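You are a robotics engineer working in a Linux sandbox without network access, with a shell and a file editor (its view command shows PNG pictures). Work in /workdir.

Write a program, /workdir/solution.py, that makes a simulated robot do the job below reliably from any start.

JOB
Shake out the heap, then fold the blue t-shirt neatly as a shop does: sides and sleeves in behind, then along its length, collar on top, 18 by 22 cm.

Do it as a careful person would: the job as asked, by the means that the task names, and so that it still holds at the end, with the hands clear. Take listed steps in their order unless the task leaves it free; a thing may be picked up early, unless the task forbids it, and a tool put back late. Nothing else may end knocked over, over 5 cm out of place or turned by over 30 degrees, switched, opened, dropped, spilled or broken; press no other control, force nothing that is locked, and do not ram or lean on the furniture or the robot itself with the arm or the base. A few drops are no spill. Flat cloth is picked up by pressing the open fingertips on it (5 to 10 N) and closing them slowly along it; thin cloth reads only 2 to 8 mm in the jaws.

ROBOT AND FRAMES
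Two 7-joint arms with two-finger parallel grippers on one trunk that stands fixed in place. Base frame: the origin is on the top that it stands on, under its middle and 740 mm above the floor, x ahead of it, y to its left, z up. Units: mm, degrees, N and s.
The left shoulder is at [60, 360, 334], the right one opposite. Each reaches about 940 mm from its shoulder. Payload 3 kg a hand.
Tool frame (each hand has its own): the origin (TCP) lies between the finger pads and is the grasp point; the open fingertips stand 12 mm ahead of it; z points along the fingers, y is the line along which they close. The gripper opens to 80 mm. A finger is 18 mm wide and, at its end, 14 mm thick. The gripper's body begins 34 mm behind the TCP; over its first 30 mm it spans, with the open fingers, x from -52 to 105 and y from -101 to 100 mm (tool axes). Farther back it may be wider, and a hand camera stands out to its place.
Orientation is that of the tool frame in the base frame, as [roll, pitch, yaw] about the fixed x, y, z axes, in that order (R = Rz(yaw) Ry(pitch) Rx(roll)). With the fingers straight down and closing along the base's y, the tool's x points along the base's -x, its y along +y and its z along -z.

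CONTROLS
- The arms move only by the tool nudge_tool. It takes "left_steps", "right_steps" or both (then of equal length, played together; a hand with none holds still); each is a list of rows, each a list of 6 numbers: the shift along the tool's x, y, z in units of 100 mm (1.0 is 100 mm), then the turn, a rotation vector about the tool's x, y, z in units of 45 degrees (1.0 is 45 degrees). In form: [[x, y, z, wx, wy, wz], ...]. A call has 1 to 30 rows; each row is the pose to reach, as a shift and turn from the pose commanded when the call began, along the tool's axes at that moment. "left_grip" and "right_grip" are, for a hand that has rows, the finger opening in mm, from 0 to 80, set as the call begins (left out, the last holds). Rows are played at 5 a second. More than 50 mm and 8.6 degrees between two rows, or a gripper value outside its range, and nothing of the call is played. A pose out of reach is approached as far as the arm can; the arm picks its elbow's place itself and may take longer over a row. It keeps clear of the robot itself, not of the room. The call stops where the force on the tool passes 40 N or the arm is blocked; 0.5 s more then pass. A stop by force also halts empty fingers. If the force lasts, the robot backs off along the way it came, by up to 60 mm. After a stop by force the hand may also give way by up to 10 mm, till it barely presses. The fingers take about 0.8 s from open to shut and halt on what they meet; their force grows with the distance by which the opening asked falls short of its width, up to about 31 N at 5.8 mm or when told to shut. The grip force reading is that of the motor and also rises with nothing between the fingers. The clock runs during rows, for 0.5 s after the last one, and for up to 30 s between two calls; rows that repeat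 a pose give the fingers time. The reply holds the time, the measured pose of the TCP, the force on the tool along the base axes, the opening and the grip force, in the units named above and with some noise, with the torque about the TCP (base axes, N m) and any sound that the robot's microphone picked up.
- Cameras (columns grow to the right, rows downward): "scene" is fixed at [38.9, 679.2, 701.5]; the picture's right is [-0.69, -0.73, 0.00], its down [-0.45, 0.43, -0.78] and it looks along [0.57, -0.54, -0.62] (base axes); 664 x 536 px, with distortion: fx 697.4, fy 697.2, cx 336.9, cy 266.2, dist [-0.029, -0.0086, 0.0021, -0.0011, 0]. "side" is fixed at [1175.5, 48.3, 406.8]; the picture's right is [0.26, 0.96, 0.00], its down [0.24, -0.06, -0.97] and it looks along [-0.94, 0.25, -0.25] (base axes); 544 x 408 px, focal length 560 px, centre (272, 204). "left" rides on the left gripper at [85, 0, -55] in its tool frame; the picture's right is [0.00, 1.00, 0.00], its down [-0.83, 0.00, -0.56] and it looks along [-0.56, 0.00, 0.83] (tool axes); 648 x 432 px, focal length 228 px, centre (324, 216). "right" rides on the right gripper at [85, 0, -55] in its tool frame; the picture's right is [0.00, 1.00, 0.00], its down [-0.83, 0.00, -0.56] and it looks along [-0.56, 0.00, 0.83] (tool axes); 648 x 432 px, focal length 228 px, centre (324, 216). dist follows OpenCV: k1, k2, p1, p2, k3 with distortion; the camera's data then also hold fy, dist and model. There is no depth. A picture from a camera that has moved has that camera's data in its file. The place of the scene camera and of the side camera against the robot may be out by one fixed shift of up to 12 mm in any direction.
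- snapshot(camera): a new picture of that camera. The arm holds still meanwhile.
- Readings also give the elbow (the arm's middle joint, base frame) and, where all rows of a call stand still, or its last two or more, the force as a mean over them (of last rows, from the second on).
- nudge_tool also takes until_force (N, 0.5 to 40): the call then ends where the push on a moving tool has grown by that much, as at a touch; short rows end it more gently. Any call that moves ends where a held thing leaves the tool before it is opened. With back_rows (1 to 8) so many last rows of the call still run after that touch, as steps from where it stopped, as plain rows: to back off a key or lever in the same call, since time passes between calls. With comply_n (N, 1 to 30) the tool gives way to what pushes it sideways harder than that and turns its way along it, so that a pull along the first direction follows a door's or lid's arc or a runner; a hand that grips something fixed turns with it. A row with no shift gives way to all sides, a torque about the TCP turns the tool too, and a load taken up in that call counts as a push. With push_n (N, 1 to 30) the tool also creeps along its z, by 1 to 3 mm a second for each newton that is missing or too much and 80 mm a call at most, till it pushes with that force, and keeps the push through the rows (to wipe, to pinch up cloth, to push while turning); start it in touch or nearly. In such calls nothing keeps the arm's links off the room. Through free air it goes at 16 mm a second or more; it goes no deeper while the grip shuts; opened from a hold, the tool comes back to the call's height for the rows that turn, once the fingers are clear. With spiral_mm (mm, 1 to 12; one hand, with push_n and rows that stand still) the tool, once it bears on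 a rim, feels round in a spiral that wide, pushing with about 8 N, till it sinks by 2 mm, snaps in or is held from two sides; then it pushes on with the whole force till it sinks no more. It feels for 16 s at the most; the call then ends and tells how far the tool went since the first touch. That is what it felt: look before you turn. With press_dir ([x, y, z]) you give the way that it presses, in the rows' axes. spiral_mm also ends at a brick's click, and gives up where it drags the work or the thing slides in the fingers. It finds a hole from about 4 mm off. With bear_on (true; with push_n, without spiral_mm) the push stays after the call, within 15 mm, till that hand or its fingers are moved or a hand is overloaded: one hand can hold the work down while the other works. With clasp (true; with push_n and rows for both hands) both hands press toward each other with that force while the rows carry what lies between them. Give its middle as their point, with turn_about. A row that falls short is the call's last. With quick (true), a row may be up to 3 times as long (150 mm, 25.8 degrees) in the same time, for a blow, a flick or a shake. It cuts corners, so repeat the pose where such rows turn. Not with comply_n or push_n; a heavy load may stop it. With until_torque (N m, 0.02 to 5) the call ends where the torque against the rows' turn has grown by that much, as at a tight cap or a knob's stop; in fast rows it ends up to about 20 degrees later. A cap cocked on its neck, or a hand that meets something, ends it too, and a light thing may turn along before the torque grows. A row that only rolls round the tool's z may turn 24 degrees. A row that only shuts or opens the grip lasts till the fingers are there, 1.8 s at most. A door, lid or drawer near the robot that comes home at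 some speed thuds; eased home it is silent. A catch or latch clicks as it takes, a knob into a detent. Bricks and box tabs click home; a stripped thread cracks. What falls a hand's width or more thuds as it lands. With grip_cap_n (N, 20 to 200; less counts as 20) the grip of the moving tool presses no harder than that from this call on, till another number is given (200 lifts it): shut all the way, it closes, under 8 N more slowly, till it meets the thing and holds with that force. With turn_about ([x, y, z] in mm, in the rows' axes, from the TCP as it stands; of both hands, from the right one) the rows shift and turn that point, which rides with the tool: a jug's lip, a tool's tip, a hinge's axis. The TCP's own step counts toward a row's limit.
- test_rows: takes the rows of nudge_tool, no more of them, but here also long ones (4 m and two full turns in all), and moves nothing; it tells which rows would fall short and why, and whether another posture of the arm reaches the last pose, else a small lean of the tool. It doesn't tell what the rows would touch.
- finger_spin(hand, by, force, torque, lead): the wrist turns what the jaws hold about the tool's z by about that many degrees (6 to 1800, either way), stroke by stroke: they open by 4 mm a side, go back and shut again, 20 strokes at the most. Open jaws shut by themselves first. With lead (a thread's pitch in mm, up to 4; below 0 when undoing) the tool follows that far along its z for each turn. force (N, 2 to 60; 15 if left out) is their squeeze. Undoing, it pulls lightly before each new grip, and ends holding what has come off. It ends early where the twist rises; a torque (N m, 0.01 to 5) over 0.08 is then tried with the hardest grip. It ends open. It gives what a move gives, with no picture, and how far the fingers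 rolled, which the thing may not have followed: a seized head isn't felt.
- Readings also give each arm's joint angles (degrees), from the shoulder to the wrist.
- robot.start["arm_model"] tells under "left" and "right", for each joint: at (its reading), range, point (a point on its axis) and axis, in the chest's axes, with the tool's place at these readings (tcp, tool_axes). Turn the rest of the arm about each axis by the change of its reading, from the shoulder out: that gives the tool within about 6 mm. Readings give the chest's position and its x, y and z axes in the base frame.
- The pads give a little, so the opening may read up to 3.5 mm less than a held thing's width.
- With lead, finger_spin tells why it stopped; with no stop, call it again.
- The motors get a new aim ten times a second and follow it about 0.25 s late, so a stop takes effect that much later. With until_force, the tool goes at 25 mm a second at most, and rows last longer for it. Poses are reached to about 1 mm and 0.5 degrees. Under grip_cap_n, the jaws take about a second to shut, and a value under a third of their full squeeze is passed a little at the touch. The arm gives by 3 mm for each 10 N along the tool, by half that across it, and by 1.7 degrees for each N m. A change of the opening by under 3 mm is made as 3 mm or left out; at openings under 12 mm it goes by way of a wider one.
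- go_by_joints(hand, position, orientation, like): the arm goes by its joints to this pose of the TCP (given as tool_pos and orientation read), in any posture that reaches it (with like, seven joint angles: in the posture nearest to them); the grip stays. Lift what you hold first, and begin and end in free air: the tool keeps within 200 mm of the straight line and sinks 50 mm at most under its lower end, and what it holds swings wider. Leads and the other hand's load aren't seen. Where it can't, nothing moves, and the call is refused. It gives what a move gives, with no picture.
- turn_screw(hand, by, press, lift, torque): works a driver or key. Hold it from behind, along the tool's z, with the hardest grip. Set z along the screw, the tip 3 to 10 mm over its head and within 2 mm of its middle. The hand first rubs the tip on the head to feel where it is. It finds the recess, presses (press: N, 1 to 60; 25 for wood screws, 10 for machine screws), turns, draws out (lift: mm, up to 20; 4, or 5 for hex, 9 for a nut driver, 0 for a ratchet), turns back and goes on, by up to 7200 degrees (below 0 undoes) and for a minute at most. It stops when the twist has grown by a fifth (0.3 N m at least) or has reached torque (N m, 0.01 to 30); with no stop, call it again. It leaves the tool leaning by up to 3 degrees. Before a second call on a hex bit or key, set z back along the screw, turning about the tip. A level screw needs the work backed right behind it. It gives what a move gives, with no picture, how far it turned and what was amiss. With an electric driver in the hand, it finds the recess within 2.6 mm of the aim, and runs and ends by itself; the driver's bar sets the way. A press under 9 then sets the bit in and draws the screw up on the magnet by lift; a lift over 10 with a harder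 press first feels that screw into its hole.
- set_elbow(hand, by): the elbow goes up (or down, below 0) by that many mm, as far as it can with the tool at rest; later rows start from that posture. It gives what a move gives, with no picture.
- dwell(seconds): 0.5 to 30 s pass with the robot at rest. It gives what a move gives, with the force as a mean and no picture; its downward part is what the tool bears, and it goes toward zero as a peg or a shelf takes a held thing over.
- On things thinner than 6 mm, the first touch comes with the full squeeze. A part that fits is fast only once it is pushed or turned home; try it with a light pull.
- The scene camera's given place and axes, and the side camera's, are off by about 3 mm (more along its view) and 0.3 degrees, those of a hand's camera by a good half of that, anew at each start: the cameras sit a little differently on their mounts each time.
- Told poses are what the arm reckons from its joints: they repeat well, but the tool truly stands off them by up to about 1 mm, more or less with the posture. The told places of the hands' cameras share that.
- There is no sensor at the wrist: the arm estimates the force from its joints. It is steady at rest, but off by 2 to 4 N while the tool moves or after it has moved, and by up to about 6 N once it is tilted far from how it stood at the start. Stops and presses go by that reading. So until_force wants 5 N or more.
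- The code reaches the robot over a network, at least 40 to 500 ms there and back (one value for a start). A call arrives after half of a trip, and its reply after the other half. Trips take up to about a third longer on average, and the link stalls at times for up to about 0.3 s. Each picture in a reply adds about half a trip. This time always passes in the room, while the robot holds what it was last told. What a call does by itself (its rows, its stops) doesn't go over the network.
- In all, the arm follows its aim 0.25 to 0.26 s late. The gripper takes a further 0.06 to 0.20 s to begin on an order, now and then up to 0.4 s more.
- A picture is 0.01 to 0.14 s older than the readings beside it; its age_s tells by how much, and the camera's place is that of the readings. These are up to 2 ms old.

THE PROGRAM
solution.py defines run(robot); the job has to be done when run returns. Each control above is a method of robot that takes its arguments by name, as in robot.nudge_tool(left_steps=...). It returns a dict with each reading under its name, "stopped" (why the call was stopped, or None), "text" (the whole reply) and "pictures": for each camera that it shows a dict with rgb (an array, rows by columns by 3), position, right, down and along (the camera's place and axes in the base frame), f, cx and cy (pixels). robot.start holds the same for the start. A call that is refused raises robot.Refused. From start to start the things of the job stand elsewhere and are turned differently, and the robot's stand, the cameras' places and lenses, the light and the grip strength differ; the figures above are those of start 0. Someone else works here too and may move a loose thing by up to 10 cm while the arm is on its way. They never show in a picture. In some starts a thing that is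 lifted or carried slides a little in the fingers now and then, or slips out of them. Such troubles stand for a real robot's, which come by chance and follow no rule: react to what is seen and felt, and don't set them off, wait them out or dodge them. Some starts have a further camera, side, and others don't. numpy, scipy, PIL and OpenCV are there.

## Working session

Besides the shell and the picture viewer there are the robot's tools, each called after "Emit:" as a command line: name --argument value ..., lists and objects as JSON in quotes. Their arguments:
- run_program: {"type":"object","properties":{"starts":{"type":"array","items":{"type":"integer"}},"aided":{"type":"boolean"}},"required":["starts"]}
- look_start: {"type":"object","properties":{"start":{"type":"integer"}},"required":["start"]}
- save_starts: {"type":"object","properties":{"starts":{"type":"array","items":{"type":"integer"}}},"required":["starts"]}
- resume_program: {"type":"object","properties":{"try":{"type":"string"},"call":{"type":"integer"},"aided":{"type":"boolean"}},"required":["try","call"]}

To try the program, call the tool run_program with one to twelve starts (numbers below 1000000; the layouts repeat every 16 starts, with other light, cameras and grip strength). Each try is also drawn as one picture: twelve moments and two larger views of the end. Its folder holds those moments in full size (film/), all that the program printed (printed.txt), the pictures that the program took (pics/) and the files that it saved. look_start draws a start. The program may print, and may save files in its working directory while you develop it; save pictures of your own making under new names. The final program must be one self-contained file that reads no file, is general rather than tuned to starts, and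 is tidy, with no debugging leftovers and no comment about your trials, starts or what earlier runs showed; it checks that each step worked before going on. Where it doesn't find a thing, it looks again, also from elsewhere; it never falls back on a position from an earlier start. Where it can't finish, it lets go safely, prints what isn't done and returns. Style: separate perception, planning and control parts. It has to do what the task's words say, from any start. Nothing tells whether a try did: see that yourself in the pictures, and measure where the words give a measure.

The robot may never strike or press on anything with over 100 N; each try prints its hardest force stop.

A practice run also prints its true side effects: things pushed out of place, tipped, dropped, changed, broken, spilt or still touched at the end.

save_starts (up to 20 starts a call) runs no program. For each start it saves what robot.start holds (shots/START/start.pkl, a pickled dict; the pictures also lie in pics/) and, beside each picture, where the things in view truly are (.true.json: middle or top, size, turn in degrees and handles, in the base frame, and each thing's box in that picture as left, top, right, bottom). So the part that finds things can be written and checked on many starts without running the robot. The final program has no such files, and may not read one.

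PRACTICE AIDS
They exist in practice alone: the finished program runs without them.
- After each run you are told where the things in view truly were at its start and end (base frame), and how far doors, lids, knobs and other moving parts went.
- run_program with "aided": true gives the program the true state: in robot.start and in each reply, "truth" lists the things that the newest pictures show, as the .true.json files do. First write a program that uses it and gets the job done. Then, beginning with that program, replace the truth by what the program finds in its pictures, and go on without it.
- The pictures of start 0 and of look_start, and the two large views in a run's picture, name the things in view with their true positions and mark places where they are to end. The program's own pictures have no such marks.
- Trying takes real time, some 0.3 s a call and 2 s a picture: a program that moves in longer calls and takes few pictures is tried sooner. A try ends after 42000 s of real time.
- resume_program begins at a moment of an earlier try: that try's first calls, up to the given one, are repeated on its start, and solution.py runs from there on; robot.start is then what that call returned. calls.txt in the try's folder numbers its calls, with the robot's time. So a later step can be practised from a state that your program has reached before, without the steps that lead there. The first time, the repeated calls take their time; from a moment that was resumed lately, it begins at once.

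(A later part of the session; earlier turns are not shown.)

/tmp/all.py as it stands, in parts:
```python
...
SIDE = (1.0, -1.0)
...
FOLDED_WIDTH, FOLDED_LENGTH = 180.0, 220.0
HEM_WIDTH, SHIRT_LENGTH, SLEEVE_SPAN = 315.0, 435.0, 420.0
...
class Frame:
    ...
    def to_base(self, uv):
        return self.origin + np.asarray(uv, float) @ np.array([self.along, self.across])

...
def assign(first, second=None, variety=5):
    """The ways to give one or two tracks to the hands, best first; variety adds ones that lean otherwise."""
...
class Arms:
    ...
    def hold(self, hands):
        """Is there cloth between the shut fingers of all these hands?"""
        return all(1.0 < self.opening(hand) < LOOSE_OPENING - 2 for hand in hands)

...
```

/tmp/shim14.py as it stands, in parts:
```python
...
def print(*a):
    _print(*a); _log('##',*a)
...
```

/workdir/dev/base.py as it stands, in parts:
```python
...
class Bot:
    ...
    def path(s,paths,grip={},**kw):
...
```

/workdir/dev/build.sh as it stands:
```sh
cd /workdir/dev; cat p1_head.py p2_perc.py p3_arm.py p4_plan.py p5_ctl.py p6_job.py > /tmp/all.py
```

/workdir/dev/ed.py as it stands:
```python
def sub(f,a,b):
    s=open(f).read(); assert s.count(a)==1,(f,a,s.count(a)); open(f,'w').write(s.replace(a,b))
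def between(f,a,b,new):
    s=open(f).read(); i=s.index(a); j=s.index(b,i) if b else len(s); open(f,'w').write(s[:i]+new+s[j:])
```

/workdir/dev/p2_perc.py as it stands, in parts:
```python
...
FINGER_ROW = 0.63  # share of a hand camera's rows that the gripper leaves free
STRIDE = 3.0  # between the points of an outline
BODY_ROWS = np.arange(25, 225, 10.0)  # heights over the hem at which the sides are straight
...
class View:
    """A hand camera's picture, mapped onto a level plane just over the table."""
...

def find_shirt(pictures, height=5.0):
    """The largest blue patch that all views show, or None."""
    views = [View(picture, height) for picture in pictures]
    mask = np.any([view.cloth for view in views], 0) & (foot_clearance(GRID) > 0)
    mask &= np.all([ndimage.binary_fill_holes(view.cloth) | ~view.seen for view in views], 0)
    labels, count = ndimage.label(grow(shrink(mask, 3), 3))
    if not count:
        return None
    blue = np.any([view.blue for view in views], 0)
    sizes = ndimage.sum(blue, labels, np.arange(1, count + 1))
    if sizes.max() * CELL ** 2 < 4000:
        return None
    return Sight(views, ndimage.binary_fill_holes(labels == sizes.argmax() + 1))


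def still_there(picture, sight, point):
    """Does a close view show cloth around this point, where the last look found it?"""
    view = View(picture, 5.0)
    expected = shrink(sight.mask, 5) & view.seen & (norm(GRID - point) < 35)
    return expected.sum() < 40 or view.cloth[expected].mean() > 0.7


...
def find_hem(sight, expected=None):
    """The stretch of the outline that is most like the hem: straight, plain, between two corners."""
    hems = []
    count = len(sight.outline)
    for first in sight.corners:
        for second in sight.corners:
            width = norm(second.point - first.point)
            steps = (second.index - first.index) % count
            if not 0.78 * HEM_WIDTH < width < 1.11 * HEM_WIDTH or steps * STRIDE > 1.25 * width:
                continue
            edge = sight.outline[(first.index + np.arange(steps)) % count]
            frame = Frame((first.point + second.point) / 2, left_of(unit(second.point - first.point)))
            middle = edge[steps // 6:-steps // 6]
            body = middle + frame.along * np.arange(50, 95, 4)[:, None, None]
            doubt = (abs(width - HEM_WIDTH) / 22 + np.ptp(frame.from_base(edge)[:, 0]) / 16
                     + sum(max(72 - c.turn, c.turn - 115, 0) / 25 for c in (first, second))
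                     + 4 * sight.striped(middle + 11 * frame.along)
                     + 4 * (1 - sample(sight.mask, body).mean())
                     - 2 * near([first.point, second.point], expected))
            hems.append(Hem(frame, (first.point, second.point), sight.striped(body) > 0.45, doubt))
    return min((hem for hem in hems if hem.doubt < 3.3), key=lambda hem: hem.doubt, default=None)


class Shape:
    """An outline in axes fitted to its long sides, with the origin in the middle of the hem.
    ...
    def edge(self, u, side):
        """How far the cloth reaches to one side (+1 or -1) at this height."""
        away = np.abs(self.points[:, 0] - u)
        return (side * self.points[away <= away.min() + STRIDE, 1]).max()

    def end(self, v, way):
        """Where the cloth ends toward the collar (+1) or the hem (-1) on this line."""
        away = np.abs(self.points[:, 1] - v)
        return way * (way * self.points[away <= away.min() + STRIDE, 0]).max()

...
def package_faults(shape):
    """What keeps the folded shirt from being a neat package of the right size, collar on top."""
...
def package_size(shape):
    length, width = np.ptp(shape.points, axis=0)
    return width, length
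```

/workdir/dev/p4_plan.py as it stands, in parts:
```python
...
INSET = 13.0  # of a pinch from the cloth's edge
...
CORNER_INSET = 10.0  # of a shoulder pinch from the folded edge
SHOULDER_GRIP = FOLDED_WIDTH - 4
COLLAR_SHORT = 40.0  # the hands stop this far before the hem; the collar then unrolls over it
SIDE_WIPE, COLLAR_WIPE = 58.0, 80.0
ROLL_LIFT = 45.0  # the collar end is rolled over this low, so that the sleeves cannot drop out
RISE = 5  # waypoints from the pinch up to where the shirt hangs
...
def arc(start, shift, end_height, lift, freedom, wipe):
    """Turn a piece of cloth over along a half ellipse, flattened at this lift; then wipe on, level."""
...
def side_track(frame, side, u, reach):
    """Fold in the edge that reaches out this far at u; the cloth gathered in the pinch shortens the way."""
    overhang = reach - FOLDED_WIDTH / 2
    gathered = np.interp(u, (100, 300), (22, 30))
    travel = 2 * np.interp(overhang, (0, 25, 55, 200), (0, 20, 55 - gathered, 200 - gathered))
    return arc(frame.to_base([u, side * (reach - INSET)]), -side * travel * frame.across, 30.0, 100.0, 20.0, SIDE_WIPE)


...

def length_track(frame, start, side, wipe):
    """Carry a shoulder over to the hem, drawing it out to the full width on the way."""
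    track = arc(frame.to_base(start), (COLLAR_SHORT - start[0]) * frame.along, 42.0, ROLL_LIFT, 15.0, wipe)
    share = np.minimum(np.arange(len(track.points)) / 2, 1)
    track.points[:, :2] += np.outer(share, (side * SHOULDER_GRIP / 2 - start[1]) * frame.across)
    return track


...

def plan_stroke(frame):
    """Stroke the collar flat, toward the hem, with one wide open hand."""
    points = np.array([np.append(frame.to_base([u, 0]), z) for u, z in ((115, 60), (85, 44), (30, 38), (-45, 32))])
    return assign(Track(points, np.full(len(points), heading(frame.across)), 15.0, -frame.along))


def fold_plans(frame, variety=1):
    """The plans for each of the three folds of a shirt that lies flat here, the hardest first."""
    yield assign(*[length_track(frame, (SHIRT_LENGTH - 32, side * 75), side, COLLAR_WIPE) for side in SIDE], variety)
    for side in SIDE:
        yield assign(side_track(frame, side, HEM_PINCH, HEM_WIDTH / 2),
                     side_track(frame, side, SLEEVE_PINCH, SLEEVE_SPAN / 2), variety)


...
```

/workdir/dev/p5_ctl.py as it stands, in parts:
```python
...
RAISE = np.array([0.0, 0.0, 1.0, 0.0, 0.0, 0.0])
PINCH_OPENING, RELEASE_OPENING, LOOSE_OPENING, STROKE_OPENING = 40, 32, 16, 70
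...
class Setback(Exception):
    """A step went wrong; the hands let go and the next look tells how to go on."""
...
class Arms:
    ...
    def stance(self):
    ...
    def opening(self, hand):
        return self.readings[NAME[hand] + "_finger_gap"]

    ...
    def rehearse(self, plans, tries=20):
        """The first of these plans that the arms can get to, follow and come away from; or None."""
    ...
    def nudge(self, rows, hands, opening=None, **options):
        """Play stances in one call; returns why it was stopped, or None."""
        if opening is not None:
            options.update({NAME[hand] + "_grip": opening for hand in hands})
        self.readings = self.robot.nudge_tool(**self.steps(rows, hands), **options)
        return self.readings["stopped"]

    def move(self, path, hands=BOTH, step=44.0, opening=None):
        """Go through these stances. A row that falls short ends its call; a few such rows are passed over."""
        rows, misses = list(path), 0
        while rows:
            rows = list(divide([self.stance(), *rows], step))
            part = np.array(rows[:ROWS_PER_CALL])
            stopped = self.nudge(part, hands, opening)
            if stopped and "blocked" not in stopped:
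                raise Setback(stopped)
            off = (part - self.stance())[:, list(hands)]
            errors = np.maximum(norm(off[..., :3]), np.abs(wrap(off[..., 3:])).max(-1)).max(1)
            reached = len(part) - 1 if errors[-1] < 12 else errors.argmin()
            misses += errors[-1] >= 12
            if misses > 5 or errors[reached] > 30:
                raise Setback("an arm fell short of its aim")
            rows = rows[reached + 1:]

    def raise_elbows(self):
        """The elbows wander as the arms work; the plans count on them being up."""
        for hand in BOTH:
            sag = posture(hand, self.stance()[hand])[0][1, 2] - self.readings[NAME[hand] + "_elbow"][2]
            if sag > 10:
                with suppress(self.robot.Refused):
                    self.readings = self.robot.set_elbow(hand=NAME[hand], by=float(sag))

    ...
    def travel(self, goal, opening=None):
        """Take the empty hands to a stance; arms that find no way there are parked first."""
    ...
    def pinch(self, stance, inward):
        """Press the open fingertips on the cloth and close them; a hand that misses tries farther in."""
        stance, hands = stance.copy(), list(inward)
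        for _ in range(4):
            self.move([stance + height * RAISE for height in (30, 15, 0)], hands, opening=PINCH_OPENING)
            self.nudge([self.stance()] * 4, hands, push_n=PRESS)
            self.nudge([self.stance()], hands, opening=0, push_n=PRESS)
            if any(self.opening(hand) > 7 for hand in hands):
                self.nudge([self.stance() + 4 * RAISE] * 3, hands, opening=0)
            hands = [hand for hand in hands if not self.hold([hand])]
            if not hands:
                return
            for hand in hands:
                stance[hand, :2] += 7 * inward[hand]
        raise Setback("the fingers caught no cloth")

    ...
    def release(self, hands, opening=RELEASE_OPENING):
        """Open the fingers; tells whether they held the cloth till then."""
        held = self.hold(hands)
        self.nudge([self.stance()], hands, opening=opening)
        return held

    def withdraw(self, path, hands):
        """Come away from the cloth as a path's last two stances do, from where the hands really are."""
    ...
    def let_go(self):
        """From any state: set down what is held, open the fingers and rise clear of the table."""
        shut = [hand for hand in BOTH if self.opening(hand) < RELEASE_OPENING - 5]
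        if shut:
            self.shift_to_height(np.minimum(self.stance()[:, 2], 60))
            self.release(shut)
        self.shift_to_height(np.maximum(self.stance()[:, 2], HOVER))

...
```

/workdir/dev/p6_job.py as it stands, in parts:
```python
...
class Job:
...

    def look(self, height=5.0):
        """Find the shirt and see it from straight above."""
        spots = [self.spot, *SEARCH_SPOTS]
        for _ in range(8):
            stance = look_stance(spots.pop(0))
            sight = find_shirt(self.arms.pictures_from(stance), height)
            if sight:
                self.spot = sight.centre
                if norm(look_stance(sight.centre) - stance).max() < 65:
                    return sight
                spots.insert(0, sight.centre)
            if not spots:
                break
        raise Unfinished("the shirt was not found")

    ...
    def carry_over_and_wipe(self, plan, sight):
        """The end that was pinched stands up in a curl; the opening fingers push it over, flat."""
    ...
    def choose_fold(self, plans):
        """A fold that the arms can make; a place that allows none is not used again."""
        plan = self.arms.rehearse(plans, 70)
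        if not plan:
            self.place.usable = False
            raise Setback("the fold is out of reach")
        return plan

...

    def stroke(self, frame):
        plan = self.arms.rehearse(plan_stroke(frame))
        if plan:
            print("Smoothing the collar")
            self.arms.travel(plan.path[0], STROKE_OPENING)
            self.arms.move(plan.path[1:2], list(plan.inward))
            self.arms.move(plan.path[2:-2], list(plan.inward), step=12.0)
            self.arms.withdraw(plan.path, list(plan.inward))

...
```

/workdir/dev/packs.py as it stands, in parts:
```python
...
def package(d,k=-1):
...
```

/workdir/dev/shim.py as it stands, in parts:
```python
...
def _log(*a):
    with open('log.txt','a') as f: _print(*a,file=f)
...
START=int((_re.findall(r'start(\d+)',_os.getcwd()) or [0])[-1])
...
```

```bash
cd /workdir/dev; cat > /tmp/e.py <<'E'
from ed import *
sub('p2_perc.py','max(72 - c.turn','max(62 - c.turn')
sub('p4_plan.py','''SHOULDER_GRIP = FOLDED_WIDTH - 4
COLLAR_SHORT = 40.0''','''COLLAR_SHORT = 56.0''')
sub('p4_plan.py','ROLL_LIFT = 45.0','ROLL_LIFT = 70.0')
sub('p4_plan.py','(22, 30))','(24, 37))')
between('p4_plan.py','def length_track','def plan_stroke','''def length_tracks(frame, u, lines, wipe):
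    """Carry the shoulders over to the middle of the hem: taut on the way, eased for the release."""
    tracks = []
    for v, side in zip(lines, SIDE):
        track = arc(frame.to_base([u, v]), (COLLAR_SHORT - u) * frame.along, 42.0, ROLL_LIFT, 15.0, wipe)
        centring = -np.mean(lines) * np.minimum(np.arange(len(track.points)) / 2, 1)
        track.points[:, :2] += np.outer(centring + side * np.array([0, 5, 10, 10, 10, 8, 4, 4]), frame.across)
        tracks.append(track)
    return tracks


def plan_length(shape):
    """Both shoulders are taken at the very corners, so that the folded edges stay where they are."""
    lines = [side * (shape.edge(shape.length - 45, side) - CORNER_INSET) for side in SIDE]
    u = np.mean([max(shape.end(v, 1), shape.length - 25) for v in lines]) - INSET
    for wipe in (COLLAR_WIPE, COLLAR_WIPE / 3):
        yield from assign(*length_tracks(shape.frame, u, lines, wipe), 12)[:35]


''')
sub('p4_plan.py','assign(*[length_track(frame, (SHIRT_LENGTH - 32, side * 75), side, COLLAR_WIPE) for side in SIDE], variety)','assign(*length_tracks(frame, SHIRT_LENGTH - 32, (76, -76), COLLAR_WIPE), variety)')
sub('p5_ctl.py','''            if any(self.opening(hand) > 7 for hand in hands):
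                self.nudge([self.stance() + 4 * RAISE] * 3, hands, opening=0)
''','''            self.nudge([self.stance() + 4 * RAISE] * 2, hands, opening=0)
''')
sub('p5_ctl.py','''            reached = len(part) - 1 if errors[-1] < 12 else errors.argmin()
            misses += errors[-1] >= 12
            if misses > 5 or errors[reached] > 30:
                raise Setback("an arm fell short of its aim")
            rows = rows[reached + 1:]
''','''            reached = len(part) - 1
            if errors[-1] >= 12:
                reached, misses = errors.argmin(), misses + 1
                if misses > 5 or errors[reached] > 30:
                    raise Setback("an arm fell short of its aim")
                self.raise_elbows()
            rows = rows[reached + 1:]
''')
between('p6_job.py','    def stroke','def run','''    def smooth_collar(self, shape):
        plan = self.arms.rehearse(plan_stroke(shape.frame))
        if not plan:
            return
        print("Smoothing the collar")
        hands = list(plan.inward)
        try:
            self.arms.travel(plan.path[0], STROKE_OPENING)
            self.arms.move(plan.path[1:2], hands)
            self.arms.move(plan.path[2:-2], hands, step=12.0)
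            self.arms.withdraw(plan.path, hands)
        except Setback:
            self.arms.let_go()

    def fold_length(self, shape):
        """Fold the collar end over the hem; returns what is wrong with the package."""
        shape = Shape(shape.sight, shape.frame.along)
        for _ in range(3):
            print("Folding the collar end over")
            plan = self.choose_fold(plan_length(shape))
            self.spot = shape.frame.to_base([FOLDED_LENGTH / 2, 0])
            self.carry_over_and_wipe(plan, shape.sight)
            shape = Shape(self.look(PACKAGE_HEIGHT), shape.frame.along)
            if shape.length < SHIRT_LENGTH - 35:
                self.smooth_collar(shape)
                shape = Shape(self.look(PACKAGE_HEIGHT), shape.frame.along)
                break
        print("The shirt measures %.0f by %.0f mm" % package_size(shape))
        return package_faults(shape)


''')
sub('p2_perc.py','STRIDE = 3.0','CLOTH_HEIGHT, PACKAGE_HEIGHT = 5.0, 15.0  # of the outline over the table\nSTRIDE = 3.0')
sub('p2_perc.py','def find_shirt(pictures, height=5.0)','def find_shirt(pictures, height=CLOTH_HEIGHT)')
sub('p2_perc.py','View(picture, 5.0)','View(picture, CLOTH_HEIGHT)')
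sub('p6_job.py','def look(self, height=5.0)','def look(self, height=CLOTH_HEIGHT)')
E
PYTHONPATH=. python /tmp/e.py; sh build.sh; python fake2.py 9 | cut -c1-150; cat ../runs/014_start98/log.txt | grep -E "hand=" | cut -c1-60 | head -30
```

```text
===== 9
Shaking the shirt out by two corners
Shaking the shirt out by its hem
Folding a side in
     low slack -4 [111. 150.  88. -89. -28.   0.] [ 167. -167.   88.   91.  -23.    6.]
Tucking the side in
     low slack -14 [207. 209.  80. -74. -23.  -5.] [211.  16.  80.  91.   9.  -4.]
     low slack -1 [207. 209.  31. -69. -24.   0.] [211.  16.  31.  91.  12.   0.]
     low slack -1 [208. 209.  32. -74. -23.  -4.] [212.  16.  32.  91.   9.  -5.]
Folding a side in
Tucking the side in
Folding the collar end over
     low slack -9 [ 396. -203.   42.    2.  -36.    0.] [ 238. -207.   42.    2.  -20.  -18.]
     low slack -9 [ 396. -203.   66.    2.  -36.    0.] [ 238. -208.   66.    2.  -20.  -18.]
Smoothing the collar
The shirt measures 171 by 229 mm
The shirt is folded
  clock 176 cpu 29
51 t96.3 w76607 hand=left by=29.03367483869738 L[412,271,520
84 t142.6 w77388 hand=left by=14.423462056744143 L[394,314,5
121 t177.5 w77956 hand=left by=149.33221394887153 L[493,357,
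122 t178.9 w77959 hand=right by=12.172385374291366 L[493,357
127 t183.7 w77972 hand=left by=12.8951050599768 L[414,287,52
156 t217.4 w78527 hand=left by=10.197940895958709 L[482,342,
167 t235.1 w78660 hand=left by=23.6365206922394 L[492,352,52
```

```bash
cd /workdir/runs; grep -h -B2 -A4 "slipped" 013_start92/log.txt 013_start88/log.txt | cut -c1-260 | sed 's/ w[0-9]* / /; s/F\[[^]]*\]//g'; grep -h "STOP" 0*/log.txt | sed 's/.*STOP//; s/|.*//; s/[0-9]\+/N/g; s/left\|right/H/' | cut -c1-110 | sort | uniq -c | sort -rn | head
```

```text
99 t178.5 l=1 r=1 lgrip=16 rgrip=16 L[461,207,42,-51,0,0]  g16.0 R[571,70,42,-51,-24,0]  g16.2   | [[530,175,7],[546,136,22],[488,61,17],[374,92,13]] [530,124,38] 0.24 46.0
100 t180.8 l=8 r=8 lgrip=56 rgrip=56 L[533,266,42,-51,0,0]  g56.1 R[644,128,42,-52,-24,-1]  g56.3   | [[530,175,7],[545,137,21],[489,60,17],[374,92,13]] [533,133,36] 0.24 44.0
## Setback: the cloth slipped out of the fingers
   tests ok
102 t182.5 l=3 r=3 L[532,266,150,-51,0,0]  g56.1 R[643,128,150,-52,-24,0]  g56.3   | [[530,175,7],[545,137,21],[489,60,17],[374,92,13]] [533,133,36] 0.24 44.0
   tests ok
104 t186.4 l=10 r=10 L[512,247,520,0,-18,0]  g56.1 R[512,-57,519,0,-18,0]  g56.3   | [[530,175,7],[545,137,21],[489,60,17],[374,92,13]] [533,133,36] 0.24 44.0
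--
136 t301.8 l=15 r=15 L[540,211,27,-90,0,0]  g4.8 R[541,-210,28,90,0,0]  g0.0   | [[538,194,26],[362,219,1],[386,143,1],[266,281,9]] [235,213,4] 0.27 77.0
137 t303.3 l=1 r=1 lgrip=32 rgrip=32 L[540,211,27,-90,0,0]  g31.7 R[541,-210,28,90,0,0]  g31.9   | [[534,195,35],[362,219,1],[385,142,1],[265,282,9]] [235,213,4] 0.28 76.0
## Setback: the cloth slipped out of the fingers
   tests ok
139 t306.1 l=3 r=3 L[540,211,150,-90,0,0]  g31.7 R[541,-211,150,90,0,0]  g31.9   | [[542,191,36],[362,219,1],[385,142,1],[265,282,9]] [235,213,4] 0.28 77.0
## The shirt is not folded as asked: the shirt could not be laid flat
END {'name': 'blue t-shirt', 'centre': [342.0, 196.0, 22.0], 'corners': [[557.0, 206.0, 23.0], [275.0, 292.0, 6.0], [212.0, 153.0, 3.0], [554.0, 175.0, 13.0]], 'top_z': 77.0, 'own_corners': [[542.0, 191.0, 36.0], [362.0, 219.0, 1.0], [385.0, 142.0, 1.0], [265.
     16  stopped in row N (H hand): the force on the tool passed its limit at N N (the readings are from after the sto
     10  stopped in row N (H hand): the force on the tool changed by as much 
      8  stopped in row N (H hand): the arm was blocked (arm near the other arm); the commanded pose is now the measur
      7  stopped in row N (H hand): the force on the tool changed by as muc 
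      4  stopped in row N (H hand): the force on the tool changed by as much as was asked; the commanded pose now lies
      2  stopped in row N (H hand): the force on the tool passed its limit a 
      2  stopped in row N (H hand): the arm was blocked (forearm on the robo 
      1  stopped in row N (H hand): the held thing left the tool; the commanded pose is now the measured one  
      1  stopped in row N (H hand): the held thing left the tool; the comma 
      1  stopped in row N (H hand): the arm was blocked; the commanded pose is now the measured one  
```

```bash
cd /workdir/runs; awk '/Folding the collar/{f=1} f' 013_start92/log.txt | cut -c1-250 | sed 's/ w[0-9]* / /; s/F\[[^]]*\]//g' | sed -n 4,10p; grep -l "left the tool" 0*/log.txt; grep -B3 -A3 "left the tool" 013_start88/log.txt | cut -c1-250 | sed 's/ w[0-9]* / /; s/F\[[^]]*\]//g'
```

```text
93 t157.8 l=5 r=5 lgrip=40 rgrip=40 L[185,-33,27,-51,12,0]  g39.9 R[276,-146,27,-51,-24,0]  g39.9   | [[537,185,12],[566,138,23],[333,-54,14],[330,7,24]] [214,-90,2] 0.49 51.0
94 t159.4 l=4 r=4 push_n=8.0 L[186,-35,18,-51,12,0]  g39.9 R[274,-142,19,-51,-24,0]  g39.9   | [[537,185,12],[566,138,23],[333,-53,14],[329,7,24]] [214,-90,2] 0.49 51.0
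95 t165.2 l=1 r=1 push_n=8.0 lgrip=0 rgrip=0 L[187,-36,17,-51,12,0]  g3.6 R[273,-142,18,-51,-24,0]  g3.4   | [[531,176,13],[561,124,23],[320,-62,14],[317,-1,24]] [216,-95,6] 0.48 51.0
96 t170.6 l=22 r=22 L[457,202,62,-52,0,0]  g3.4 R[564,67,63,-51,-24,0]  g3.4   | [[528,176,12],[548,133,25],[489,61,16],[373,90,11]] [503,135,48] 0.25 60.0
97 t171.8 l=1 r=1 L[460,208,40,-52,0,0]  g0.0 R[572,68,42,-51,-24,0]  g3.4 STOP stopped in row 1 (left hand): the held thing left the tool; the commanded pose is now the measured one  | [[530,175,7],[547,136,20],[489,61,16],[
98 t172.7 l=1 r=1 L[461,207,42,-52,0,0]  g0.0 R[571,70,42,-51,-24,0]  g3.4   | [[530,175,7],[546,136,21],[489,61,16],[374,92,14]] [535,127,36] 0.24 45.0
99 t178.5 l=1 r=1 lgrip=16 rgrip=16 L[461,207,42,-51,0,0]  g16.0 R[571,70,42,-51,-24,0]  g16.2   | [[530,175,7],[546,136,22],[488,61,17],[374,92,13]] [530,124,38] 0.24 46.0
008_start58/log.txt
013_start92/log.txt
```

```bash
cd /workdir/dev; cat > inject.py <<'E'
ROUNDS, OPENING_STEPS = 2, 9
_SLIP={123:('Folding the collar end over',0,0.4),118:('Shaking the shirt out by its hem',1,0.4),119:('Folding a side in',0,0.5),124:('Shaking the shirt out by two corners',0,0.8)}.get(START)
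_state={'msg':'','n':0,'done':False}
_p0=print
def print(*a):
    _state['msg']=a[0]; _state['n']=0; _p0(*a)
_nudge=Arms.nudge
def _slipping(self,rows,hands,opening=None,**o):
    if _SLIP and not _state['done'] and _state['msg']==_SLIP[0] and not o and opening is None and len(rows)>8 and self.hold(hands):
        _state['n']+=1
        if _state['n']>_SLIP[1]:
            _state['done']=True; _log('## INJECT slip')
            _nudge(self,rows[:int(len(rows)*_SLIP[2])],hands)
            _nudge(self,[self.stance()]*2,[hands[0]],opening=40)
            _nudge(self,[self.stance()+25*RAISE]*2,[hands[0]])
            _nudge(self,[self.stance()]*2,[hands[0]],opening=0)
            return 'the held thing left the tool'
    return _nudge(self,rows,hands,opening,**o)
Arms.nudge=_slipping
if START in (115,121):
    _pf=package_faults; _first=[True]
    def package_faults(shape):
        if _first: _first.pop(); return ['INJECT refold']
        return _pf(shape)
E
cat /tmp/all.py shim.py inject.py > ../solution.py; cp /tmp/all.py old12/all15.py; python -c "import ast;ast.parse(open('../solution.py').read())"
```

```text
(no output)
```

Emit:
run_program --starts '[115,121,123,118,119,124,113,116,126,125,114,120]' --aided true

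```text
start 115: the program ran to its end; ended at 526 s after 348 calls; force stops 1, the hardest at 78 N; side effects: none; picture: runs/015_start115/film.png
truly, at the start (base frame, mm): blue t-shirt middle [426.0, -4.0, 32.0], its own corners (two of the hem, then the upper outer ends) [[505.0, -15.0, 1.0], [432.0, -9.0, 1.0], [397.0, 102.0, 1.0], [465.0, -90.0, 1.0]], the middle of its top edge [348.0, 34.0, 5.0], 20% lying open
truly, at the end (base frame, mm): blue t-shirt middle [409.0, 44.0, 8.0], its own corners (two of the hem, then the upper outer ends) [[210.0, -145.0, 4.0], [478.0, 7.0, 2.0], [394.0, 213.0, 1.0], [528.0, -136.0, 2.0]], the middle of its top edge [567.0, 119.0, 2.0], 62% lying open
Shaking the shirt out by two corners
Shaking the shirt out by its hem
Folding a side in
Folding a side in
Folding the collar end over
Smoothing the collar
The shirt measures 186 by 223 mm
Not right yet: INJECT refold
Shaking the shirt out by two corners
Shaking the shirt out by two corners
Shaking the shirt out by its hem
Setback: an arm fell short of its aim
Shaking the shirt out by two corners
Shaking the shirt out by its hem
Not flat yet: body not spread, wrong length, shoulders not spread, sleeve underneath, front showing
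Shaking the shirt out by two corners
Shaking the shirt out by its hem
Not flat yet: body not spread, shoulders not spread, sleeve underneath
Shaking the shirt out by its hem
Not flat yet: body not spread, shoulders not spread, sleeve underneath
Shaking the shirt out by two corners
The shirt is not folded as asked: the shirt could not be laid flat

start 121: the program ran to its end; ended at 557 s after 321 calls; force stops 2, the hardest at 58 N; side effects: none; picture: runs/015_start121/film.png
truly, at the start (base frame, mm): blue t-shirt middle [299.0, 9.0, 32.0], its own corners (two of the hem, then the upper outer ends) [[378.0, 14.0, 1.0], [306.0, 5.0, 1.0], [249.0, 107.0, 1.0], [355.0, -68.0, 1.0]], the middle of its top edge [215.0, 30.0, 5.0], 21% lying open
truly, at the end (base frame, mm): blue t-shirt middle [426.0, 6.0, 14.0], its own corners (two of the hem, then the upper outer ends) [[531.0, 31.0, 10.0], [519.0, -20.0, 9.0], [453.0, 39.0, 18.0], [434.0, -18.0, 5.0]], the middle of its top edge [528.0, 24.0, 13.0], 27% lying open
Shaking the shirt out by two corners
Shaking the shirt out by its hem
Folding a side in
Folding a side in
Folding the collar end over
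Smoothing the collar
The shirt measures 180 by 216 mm
Not right yet: INJECT refold
Shaking the shirt out by two corners
Shaking the shirt out by two corners
Shaking the shirt out by its hem
Not flat yet: body not spread, shoulders not spread, sleeve underneath
Shaking the shirt out by its hem
Not flat yet: body not spread, shoulders not spread, sleeve underneath
Shaking the shirt out by two corners
Shaking the shirt out by its hem
Folding a side in
Folding a side in
Folding the collar end over
Smoothing the collar
The shirt measures 194 by 215 mm
The shirt is folded

start 123: the program ran to its end; ended at 226 s after 135 calls; force stops 0; side effects: none; picture: runs/015_start123/film.png
truly, at the start (base frame, mm): blue t-shirt middle [444.0, -9.0, 32.0], its own corners (two of the hem, then the upper outer ends) [[523.0, -20.0, 1.0], [450.0, -14.0, 1.0], [415.0, 97.0, 1.0], [483.0, -96.0, 1.0]], the middle of its top edge [367.0, 29.0, 5.0], 21% lying open
truly, at the end (base frame, mm): blue t-shirt middle [303.0, -21.0, 18.0], its own corners (two of the hem, then the upper outer ends) [[154.0, 1.0, 12.0], [195.0, 73.0, 17.0], [361.0, -14.0, 46.0], [293.0, -72.0, 16.0]], the middle of its top edge [259.0, 3.0, 6.0], 31% lying open
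Shaking the shirt out by two corners
Shaking the shirt out by its hem
Folding a side in
Folding a side in
Folding the collar end over
Setback: the cloth slipped out of the fingers
Smoothing the collar
The shirt measures 192 by 229 mm
The shirt is folded

start 118: the program ran to its end; ended at 664 s after 429 calls; force stops 5, the hardest at 67 N; side effects: none; picture: runs/015_start118/film.png
truly, at the start (base frame, mm): blue t-shirt middle [307.0, 4.0, 32.0], its own corners (two of the hem, then the upper outer ends) [[368.0, -47.0, 1.0], [309.0, -4.0, 1.0], [338.0, 109.0, 1.0], [294.0, -90.0, 1.0]], the middle of its top edge [261.0, 78.0, 5.0], 20% lying open
truly, at the end (base frame, mm): blue t-shirt middle [417.0, -59.0, 8.0], its own corners (two of the hem, then the upper outer ends) [[390.0, 169.0, 10.0], [674.0, 65.0, 3.0], [359.0, 1.0, 1.0], [197.0, -130.0, 7.0]], the middle of its top edge [339.0, -242.0, 2.0], 64% lying open
Shaking the shirt out by two corners
Shaking the shirt out by its hem
Setback: the cloth slipped out of the fingers
Shaking the shirt out by two corners
Shaking the shirt out by two corners
Shaking the shirt out by two corners
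Shaking the shirt out by two corners
Shaking the shirt out by its hem
Folding a side in
Folding a side in
Folding the collar end over
Smoothing the collar
The shirt measures 210 by 214 mm
Not right yet: wrong width
Shaking the shirt out by two corners
Shaking the shirt out by two corners
Shaking the shirt out by its hem
Not flat yet: body not spread, wrong length, hem not straight, shoulders not spread, sleeve underneath
Shaking the shirt out by its hem
Not flat yet: body not spread, wrong length, hem not straight, shoulders not spread, sleeve underneath
Shaking the shirt out by two corners
Shaking the shirt out by two corners
Shaking the shirt out by its hem
Not flat yet: body not spread, shoulders not spread, sleeve underneath
Shaking the shirt out by its hem
Not flat yet: body not spread, hem not straight, shoulders not spread, sleeve underneath
Shaking the shirt out by two corners
The shirt is not folded as asked: the shirt could not be laid flat

start 119: the program ran to its end; ended at 239 s after 154 calls; force stops 0; side effects: none; picture: runs/015_start119/film.png
truly, at the start (base frame, mm): blue t-shirt middle [373.0, -8.0, 32.0], its own corners (two of the hem, then the upper outer ends) [[410.0, -77.0, 1.0], [372.0, -15.0, 1.0], [441.0, 79.0, 1.0], [326.0, -90.0, 1.0]], the middle of its top edge [358.0, 78.0, 5.0], 21% lying open
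truly, at the end (base frame, mm): blue t-shirt middle [464.0, 157.0, 14.0], its own corners (two of the hem, then the upper outer ends) [[474.0, 294.0, 9.0], [538.0, 195.0, 5.0], [472.0, 153.0, 17.0], [405.0, 151.0, 9.0]], the middle of its top edge [513.0, 252.0, 7.0], 28% lying open
Shaking the shirt out by two corners
Shaking the shirt out by its hem
Folding a side in
Setback: the cloth slipped out of the fingers
Tucking the side in
Folding a side in
Folding the collar end over
Smoothing the collar
The shirt measures 193 by 214 mm
The shirt is folded

start 124: the program ran to its end; ended at 351 s after 228 calls; force stops 0; side effects: none; picture: runs/015_start124/film.png
truly, at the start (base frame, mm): blue t-shirt middle [339.0, -133.0, 32.0], its own corners (two of the hem, then the upper outer ends) [[393.0, -191.0, 1.0], [341.0, -141.0, 1.0], [384.0, -32.0, 1.0], [315.0, -224.0, 1.0]], the middle of its top edge [304.0, -54.0, 5.0], 20% lying open
truly, at the end (base frame, mm): blue t-shirt middle [437.0, -24.0, 8.0], its own corners (two of the hem, then the upper outer ends) [[207.0, -9.0, 2.0], [440.0, 208.0, 3.0], [666.0, 66.0, 5.0], [338.0, -265.0, 22.0]], the middle of its top edge [474.0, -63.0, 5.0], 73% lying open
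Shaking the shirt out by two corners
Setback: the fingers caught no cloth
Shaking the shirt out by two corners
Setback: the fingers caught no cloth
Shaking the shirt out by two corners
Setback: the fingers caught no cloth
Shaking the shirt out by two corners
Setback: the cloth slipped out of the fingers
Shaking the shirt out by two corners
Shaking the shirt out by two corners
Shaking the shirt out by two corners
Shaking the shirt out by two corners
Shaking the shirt out by two corners
The shirt is not folded as asked: the shirt could not be laid flat

start 113: the program ran to its end; ended at 210 s after 127 calls; force stops 0; side effects: none; picture: runs/015_start113/film.png
truly, at the start (base frame, mm): blue t-shirt middle [438.0, 367.0, 32.0], its own corners (two of the hem, then the upper outer ends) [[518.0, 366.0, 1.0], [445.0, 363.0, 1.0], [396.0, 469.0, 1.0], [487.0, 286.0, 1.0]], the middle of its top edge [356.0, 396.0, 5.0], 21% lying open
truly, at the end (base frame, mm): blue t-shirt middle [279.0, -13.0, 15.0], its own corners (two of the hem, then the upper outer ends) [[197.0, -16.0, 16.0], [189.0, 7.0, 16.0], [262.0, -4.0, 11.0], [326.0, -36.0, 6.0]], the middle of its top edge [179.0, -37.0, 10.0], 25% lying open
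Shaking the shirt out by two corners
Shaking the shirt out by its hem
Folding a side in
Folding a side in
Folding the collar end over
Smoothing the collar
The shirt measures 186 by 209 mm
The shirt is folded

start 116: the program ran to its end; ended at 250 s after 133 calls; force stops 0; side effects: none; picture: runs/015_start116/film.png
truly, at the start (base frame, mm): blue t-shirt middle [481.0, 410.0, 32.0], its own corners (two of the hem, then the upper outer ends) [[559.0, 392.0, 1.0], [487.0, 405.0, 1.0], [462.0, 519.0, 1.0], [512.0, 320.0, 1.0]], the middle of its top edge [408.0, 456.0, 5.0], 20% lying open
truly, at the end (base frame, mm): blue t-shirt middle [267.0, -18.0, 14.0], its own corners (two of the hem, then the upper outer ends) [[211.0, -64.0, 13.0], [186.0, -3.0, 7.0], [254.0, 47.0, 10.0], [270.0, -77.0, 11.0]], the middle of its top edge [160.0, -4.0, 2.0], 28% lying open
Shaking the shirt out by two corners
Shaking the shirt out by its hem
Folding a side in
Folding a side in
Folding the collar end over
Smoothing the collar
The shirt measures 195 by 225 mm
The shirt is folded

start 126: the program ran to its end; ended at 188 s after 127 calls; force stops 0; side effects: none; picture: runs/015_start126/film.png
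truly, at the start (base frame, mm): blue t-shirt middle [381.0, 14.0, 32.0], its own corners (two of the hem, then the upper outer ends) [[446.0, -31.0, 1.0], [384.0, 7.0, 1.0], [403.0, 122.0, 1.0], [377.0, -80.0, 1.0]], the middle of its top edge [329.0, 84.0, 5.0], 21% lying open
truly, at the end (base frame, mm): blue t-shirt middle [466.0, 153.0, 14.0], its own corners (two of the hem, then the upper outer ends) [[516.0, 294.0, 15.0], [551.0, 207.0, 14.0], [471.0, 141.0, 29.0], [422.0, 140.0, 14.0]], the middle of its top edge [516.0, 231.0, 6.0], 29% lying open
Shaking the shirt out by two corners
Shaking the shirt out by its hem
Folding a side in
Folding a side in
Folding the collar end over
Smoothing the collar
The shirt measures 188 by 230 mm
The shirt is folded

start 125: the program ran to its end; ended at 202 s after 123 calls; force stops 2, the hardest at 54 N; side effects: none; picture: runs/015_start125/film.png
truly, at the start (base frame, mm): blue t-shirt middle [401.0, 220.0, 32.0], its own corners (two of the hem, then the upper outer ends) [[480.0, 227.0, 1.0], [408.0, 216.0, 1.0], [348.0, 316.0, 1.0], [459.0, 145.0, 1.0]], the middle of its top edge [317.0, 239.0, 5.0], 21% lying open
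truly, at the end (base frame, mm): blue t-shirt middle [361.0, 113.0, 14.0], its own corners (two of the hem, then the upper outer ends) [[344.0, 197.0, 21.0], [391.0, 207.0, 11.0], [424.0, 118.0, 16.0], [349.0, 100.0, 8.0]], the middle of its top edge [349.0, 218.0, 14.0], 27% lying open
Shaking the shirt out by two corners
Shaking the shirt out by its hem
Folding a side in
Folding a side in
Folding the collar end over
Smoothing the collar
The shirt measures 190 by 222 mm
The shirt is folded

start 114: the program ran to its end; ended at 195 s after 142 calls; force stops 0; side effects: none; picture: runs/015_start114/film.png
truly, at the start (base frame, mm): blue t-shirt middle [324.0, -15.0, 32.0], its own corners (two of the hem, then the upper outer ends) [[396.0, -48.0, 1.0], [328.0, -22.0, 1.0], [326.0, 95.0, 1.0], [337.0, -109.0, 1.0]], the middle of its top edge [260.0, 43.0, 5.0], 20% lying open
truly, at the end (base frame, mm): blue t-shirt middle [441.0, 206.0, 14.0], its own corners (two of the hem, then the upper outer ends) [[485.0, 308.0, 10.0], [531.0, 257.0, 17.0], [464.0, 156.0, 13.0], [441.0, 218.0, 9.0]], the middle of its top edge [519.0, 260.0, 16.0], 27% lying open
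Shaking the shirt out by two corners
Shaking the shirt out by its hem
Folding a side in
Folding a side in
Tucking the side in
Folding the collar end over
Smoothing the collar
The shirt measures 191 by 205 mm
The shirt is folded

start 120: the program ran to its end; ended at 533 s after 367 calls; force stops 0; side effects: none; picture: runs/015_start120/film.png
truly, at the start (base frame, mm): blue t-shirt middle [213.0, -31.0, 32.0], its own corners (two of the hem, then the upper outer ends) [[137.0, -53.0, 1.0], [206.0, -29.0, 1.0], [283.0, -117.0, 1.0], [143.0, 32.0, 1.0]], the middle of its top edge [300.0, -35.0, 5.0], 21% lying open
truly, at the end (base frame, mm): blue t-shirt middle [473.0, -5.0, 7.0], its own corners (two of the hem, then the upper outer ends) [[337.0, -258.0, 2.0], [281.0, 21.0, 2.0], [546.0, 204.0, 5.0], [399.0, 46.0, 1.0]], the middle of its top edge [642.0, 63.0, 2.0], 61% lying open
Shaking the shirt out by two corners
Shaking the shirt out by two corners
Shaking the shirt out by its hem
Folding a side in
Folding a side in
Folding the collar end over
Smoothing the collar
The shirt measures 203 by 211 mm
Not right yet: wrong width, not square
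Shaking the shirt out by two corners
Shaking the shirt out by two corners
Shaking the shirt out by two corners
Shaking the shirt out by two corners
Drawing the heap apart
Shaking the shirt out by two corners
Shaking the shirt out by its hem
Not flat yet: wrong length, shoulders not spread, sleeve underneath
Shaking the shirt out by its hem
Not flat yet: body not spread, hem not straight, shoulders not spread, sleeve underneath
Shaking the shirt out by two corners
The shirt is not folded as asked: the shirt could not be laid flat
```

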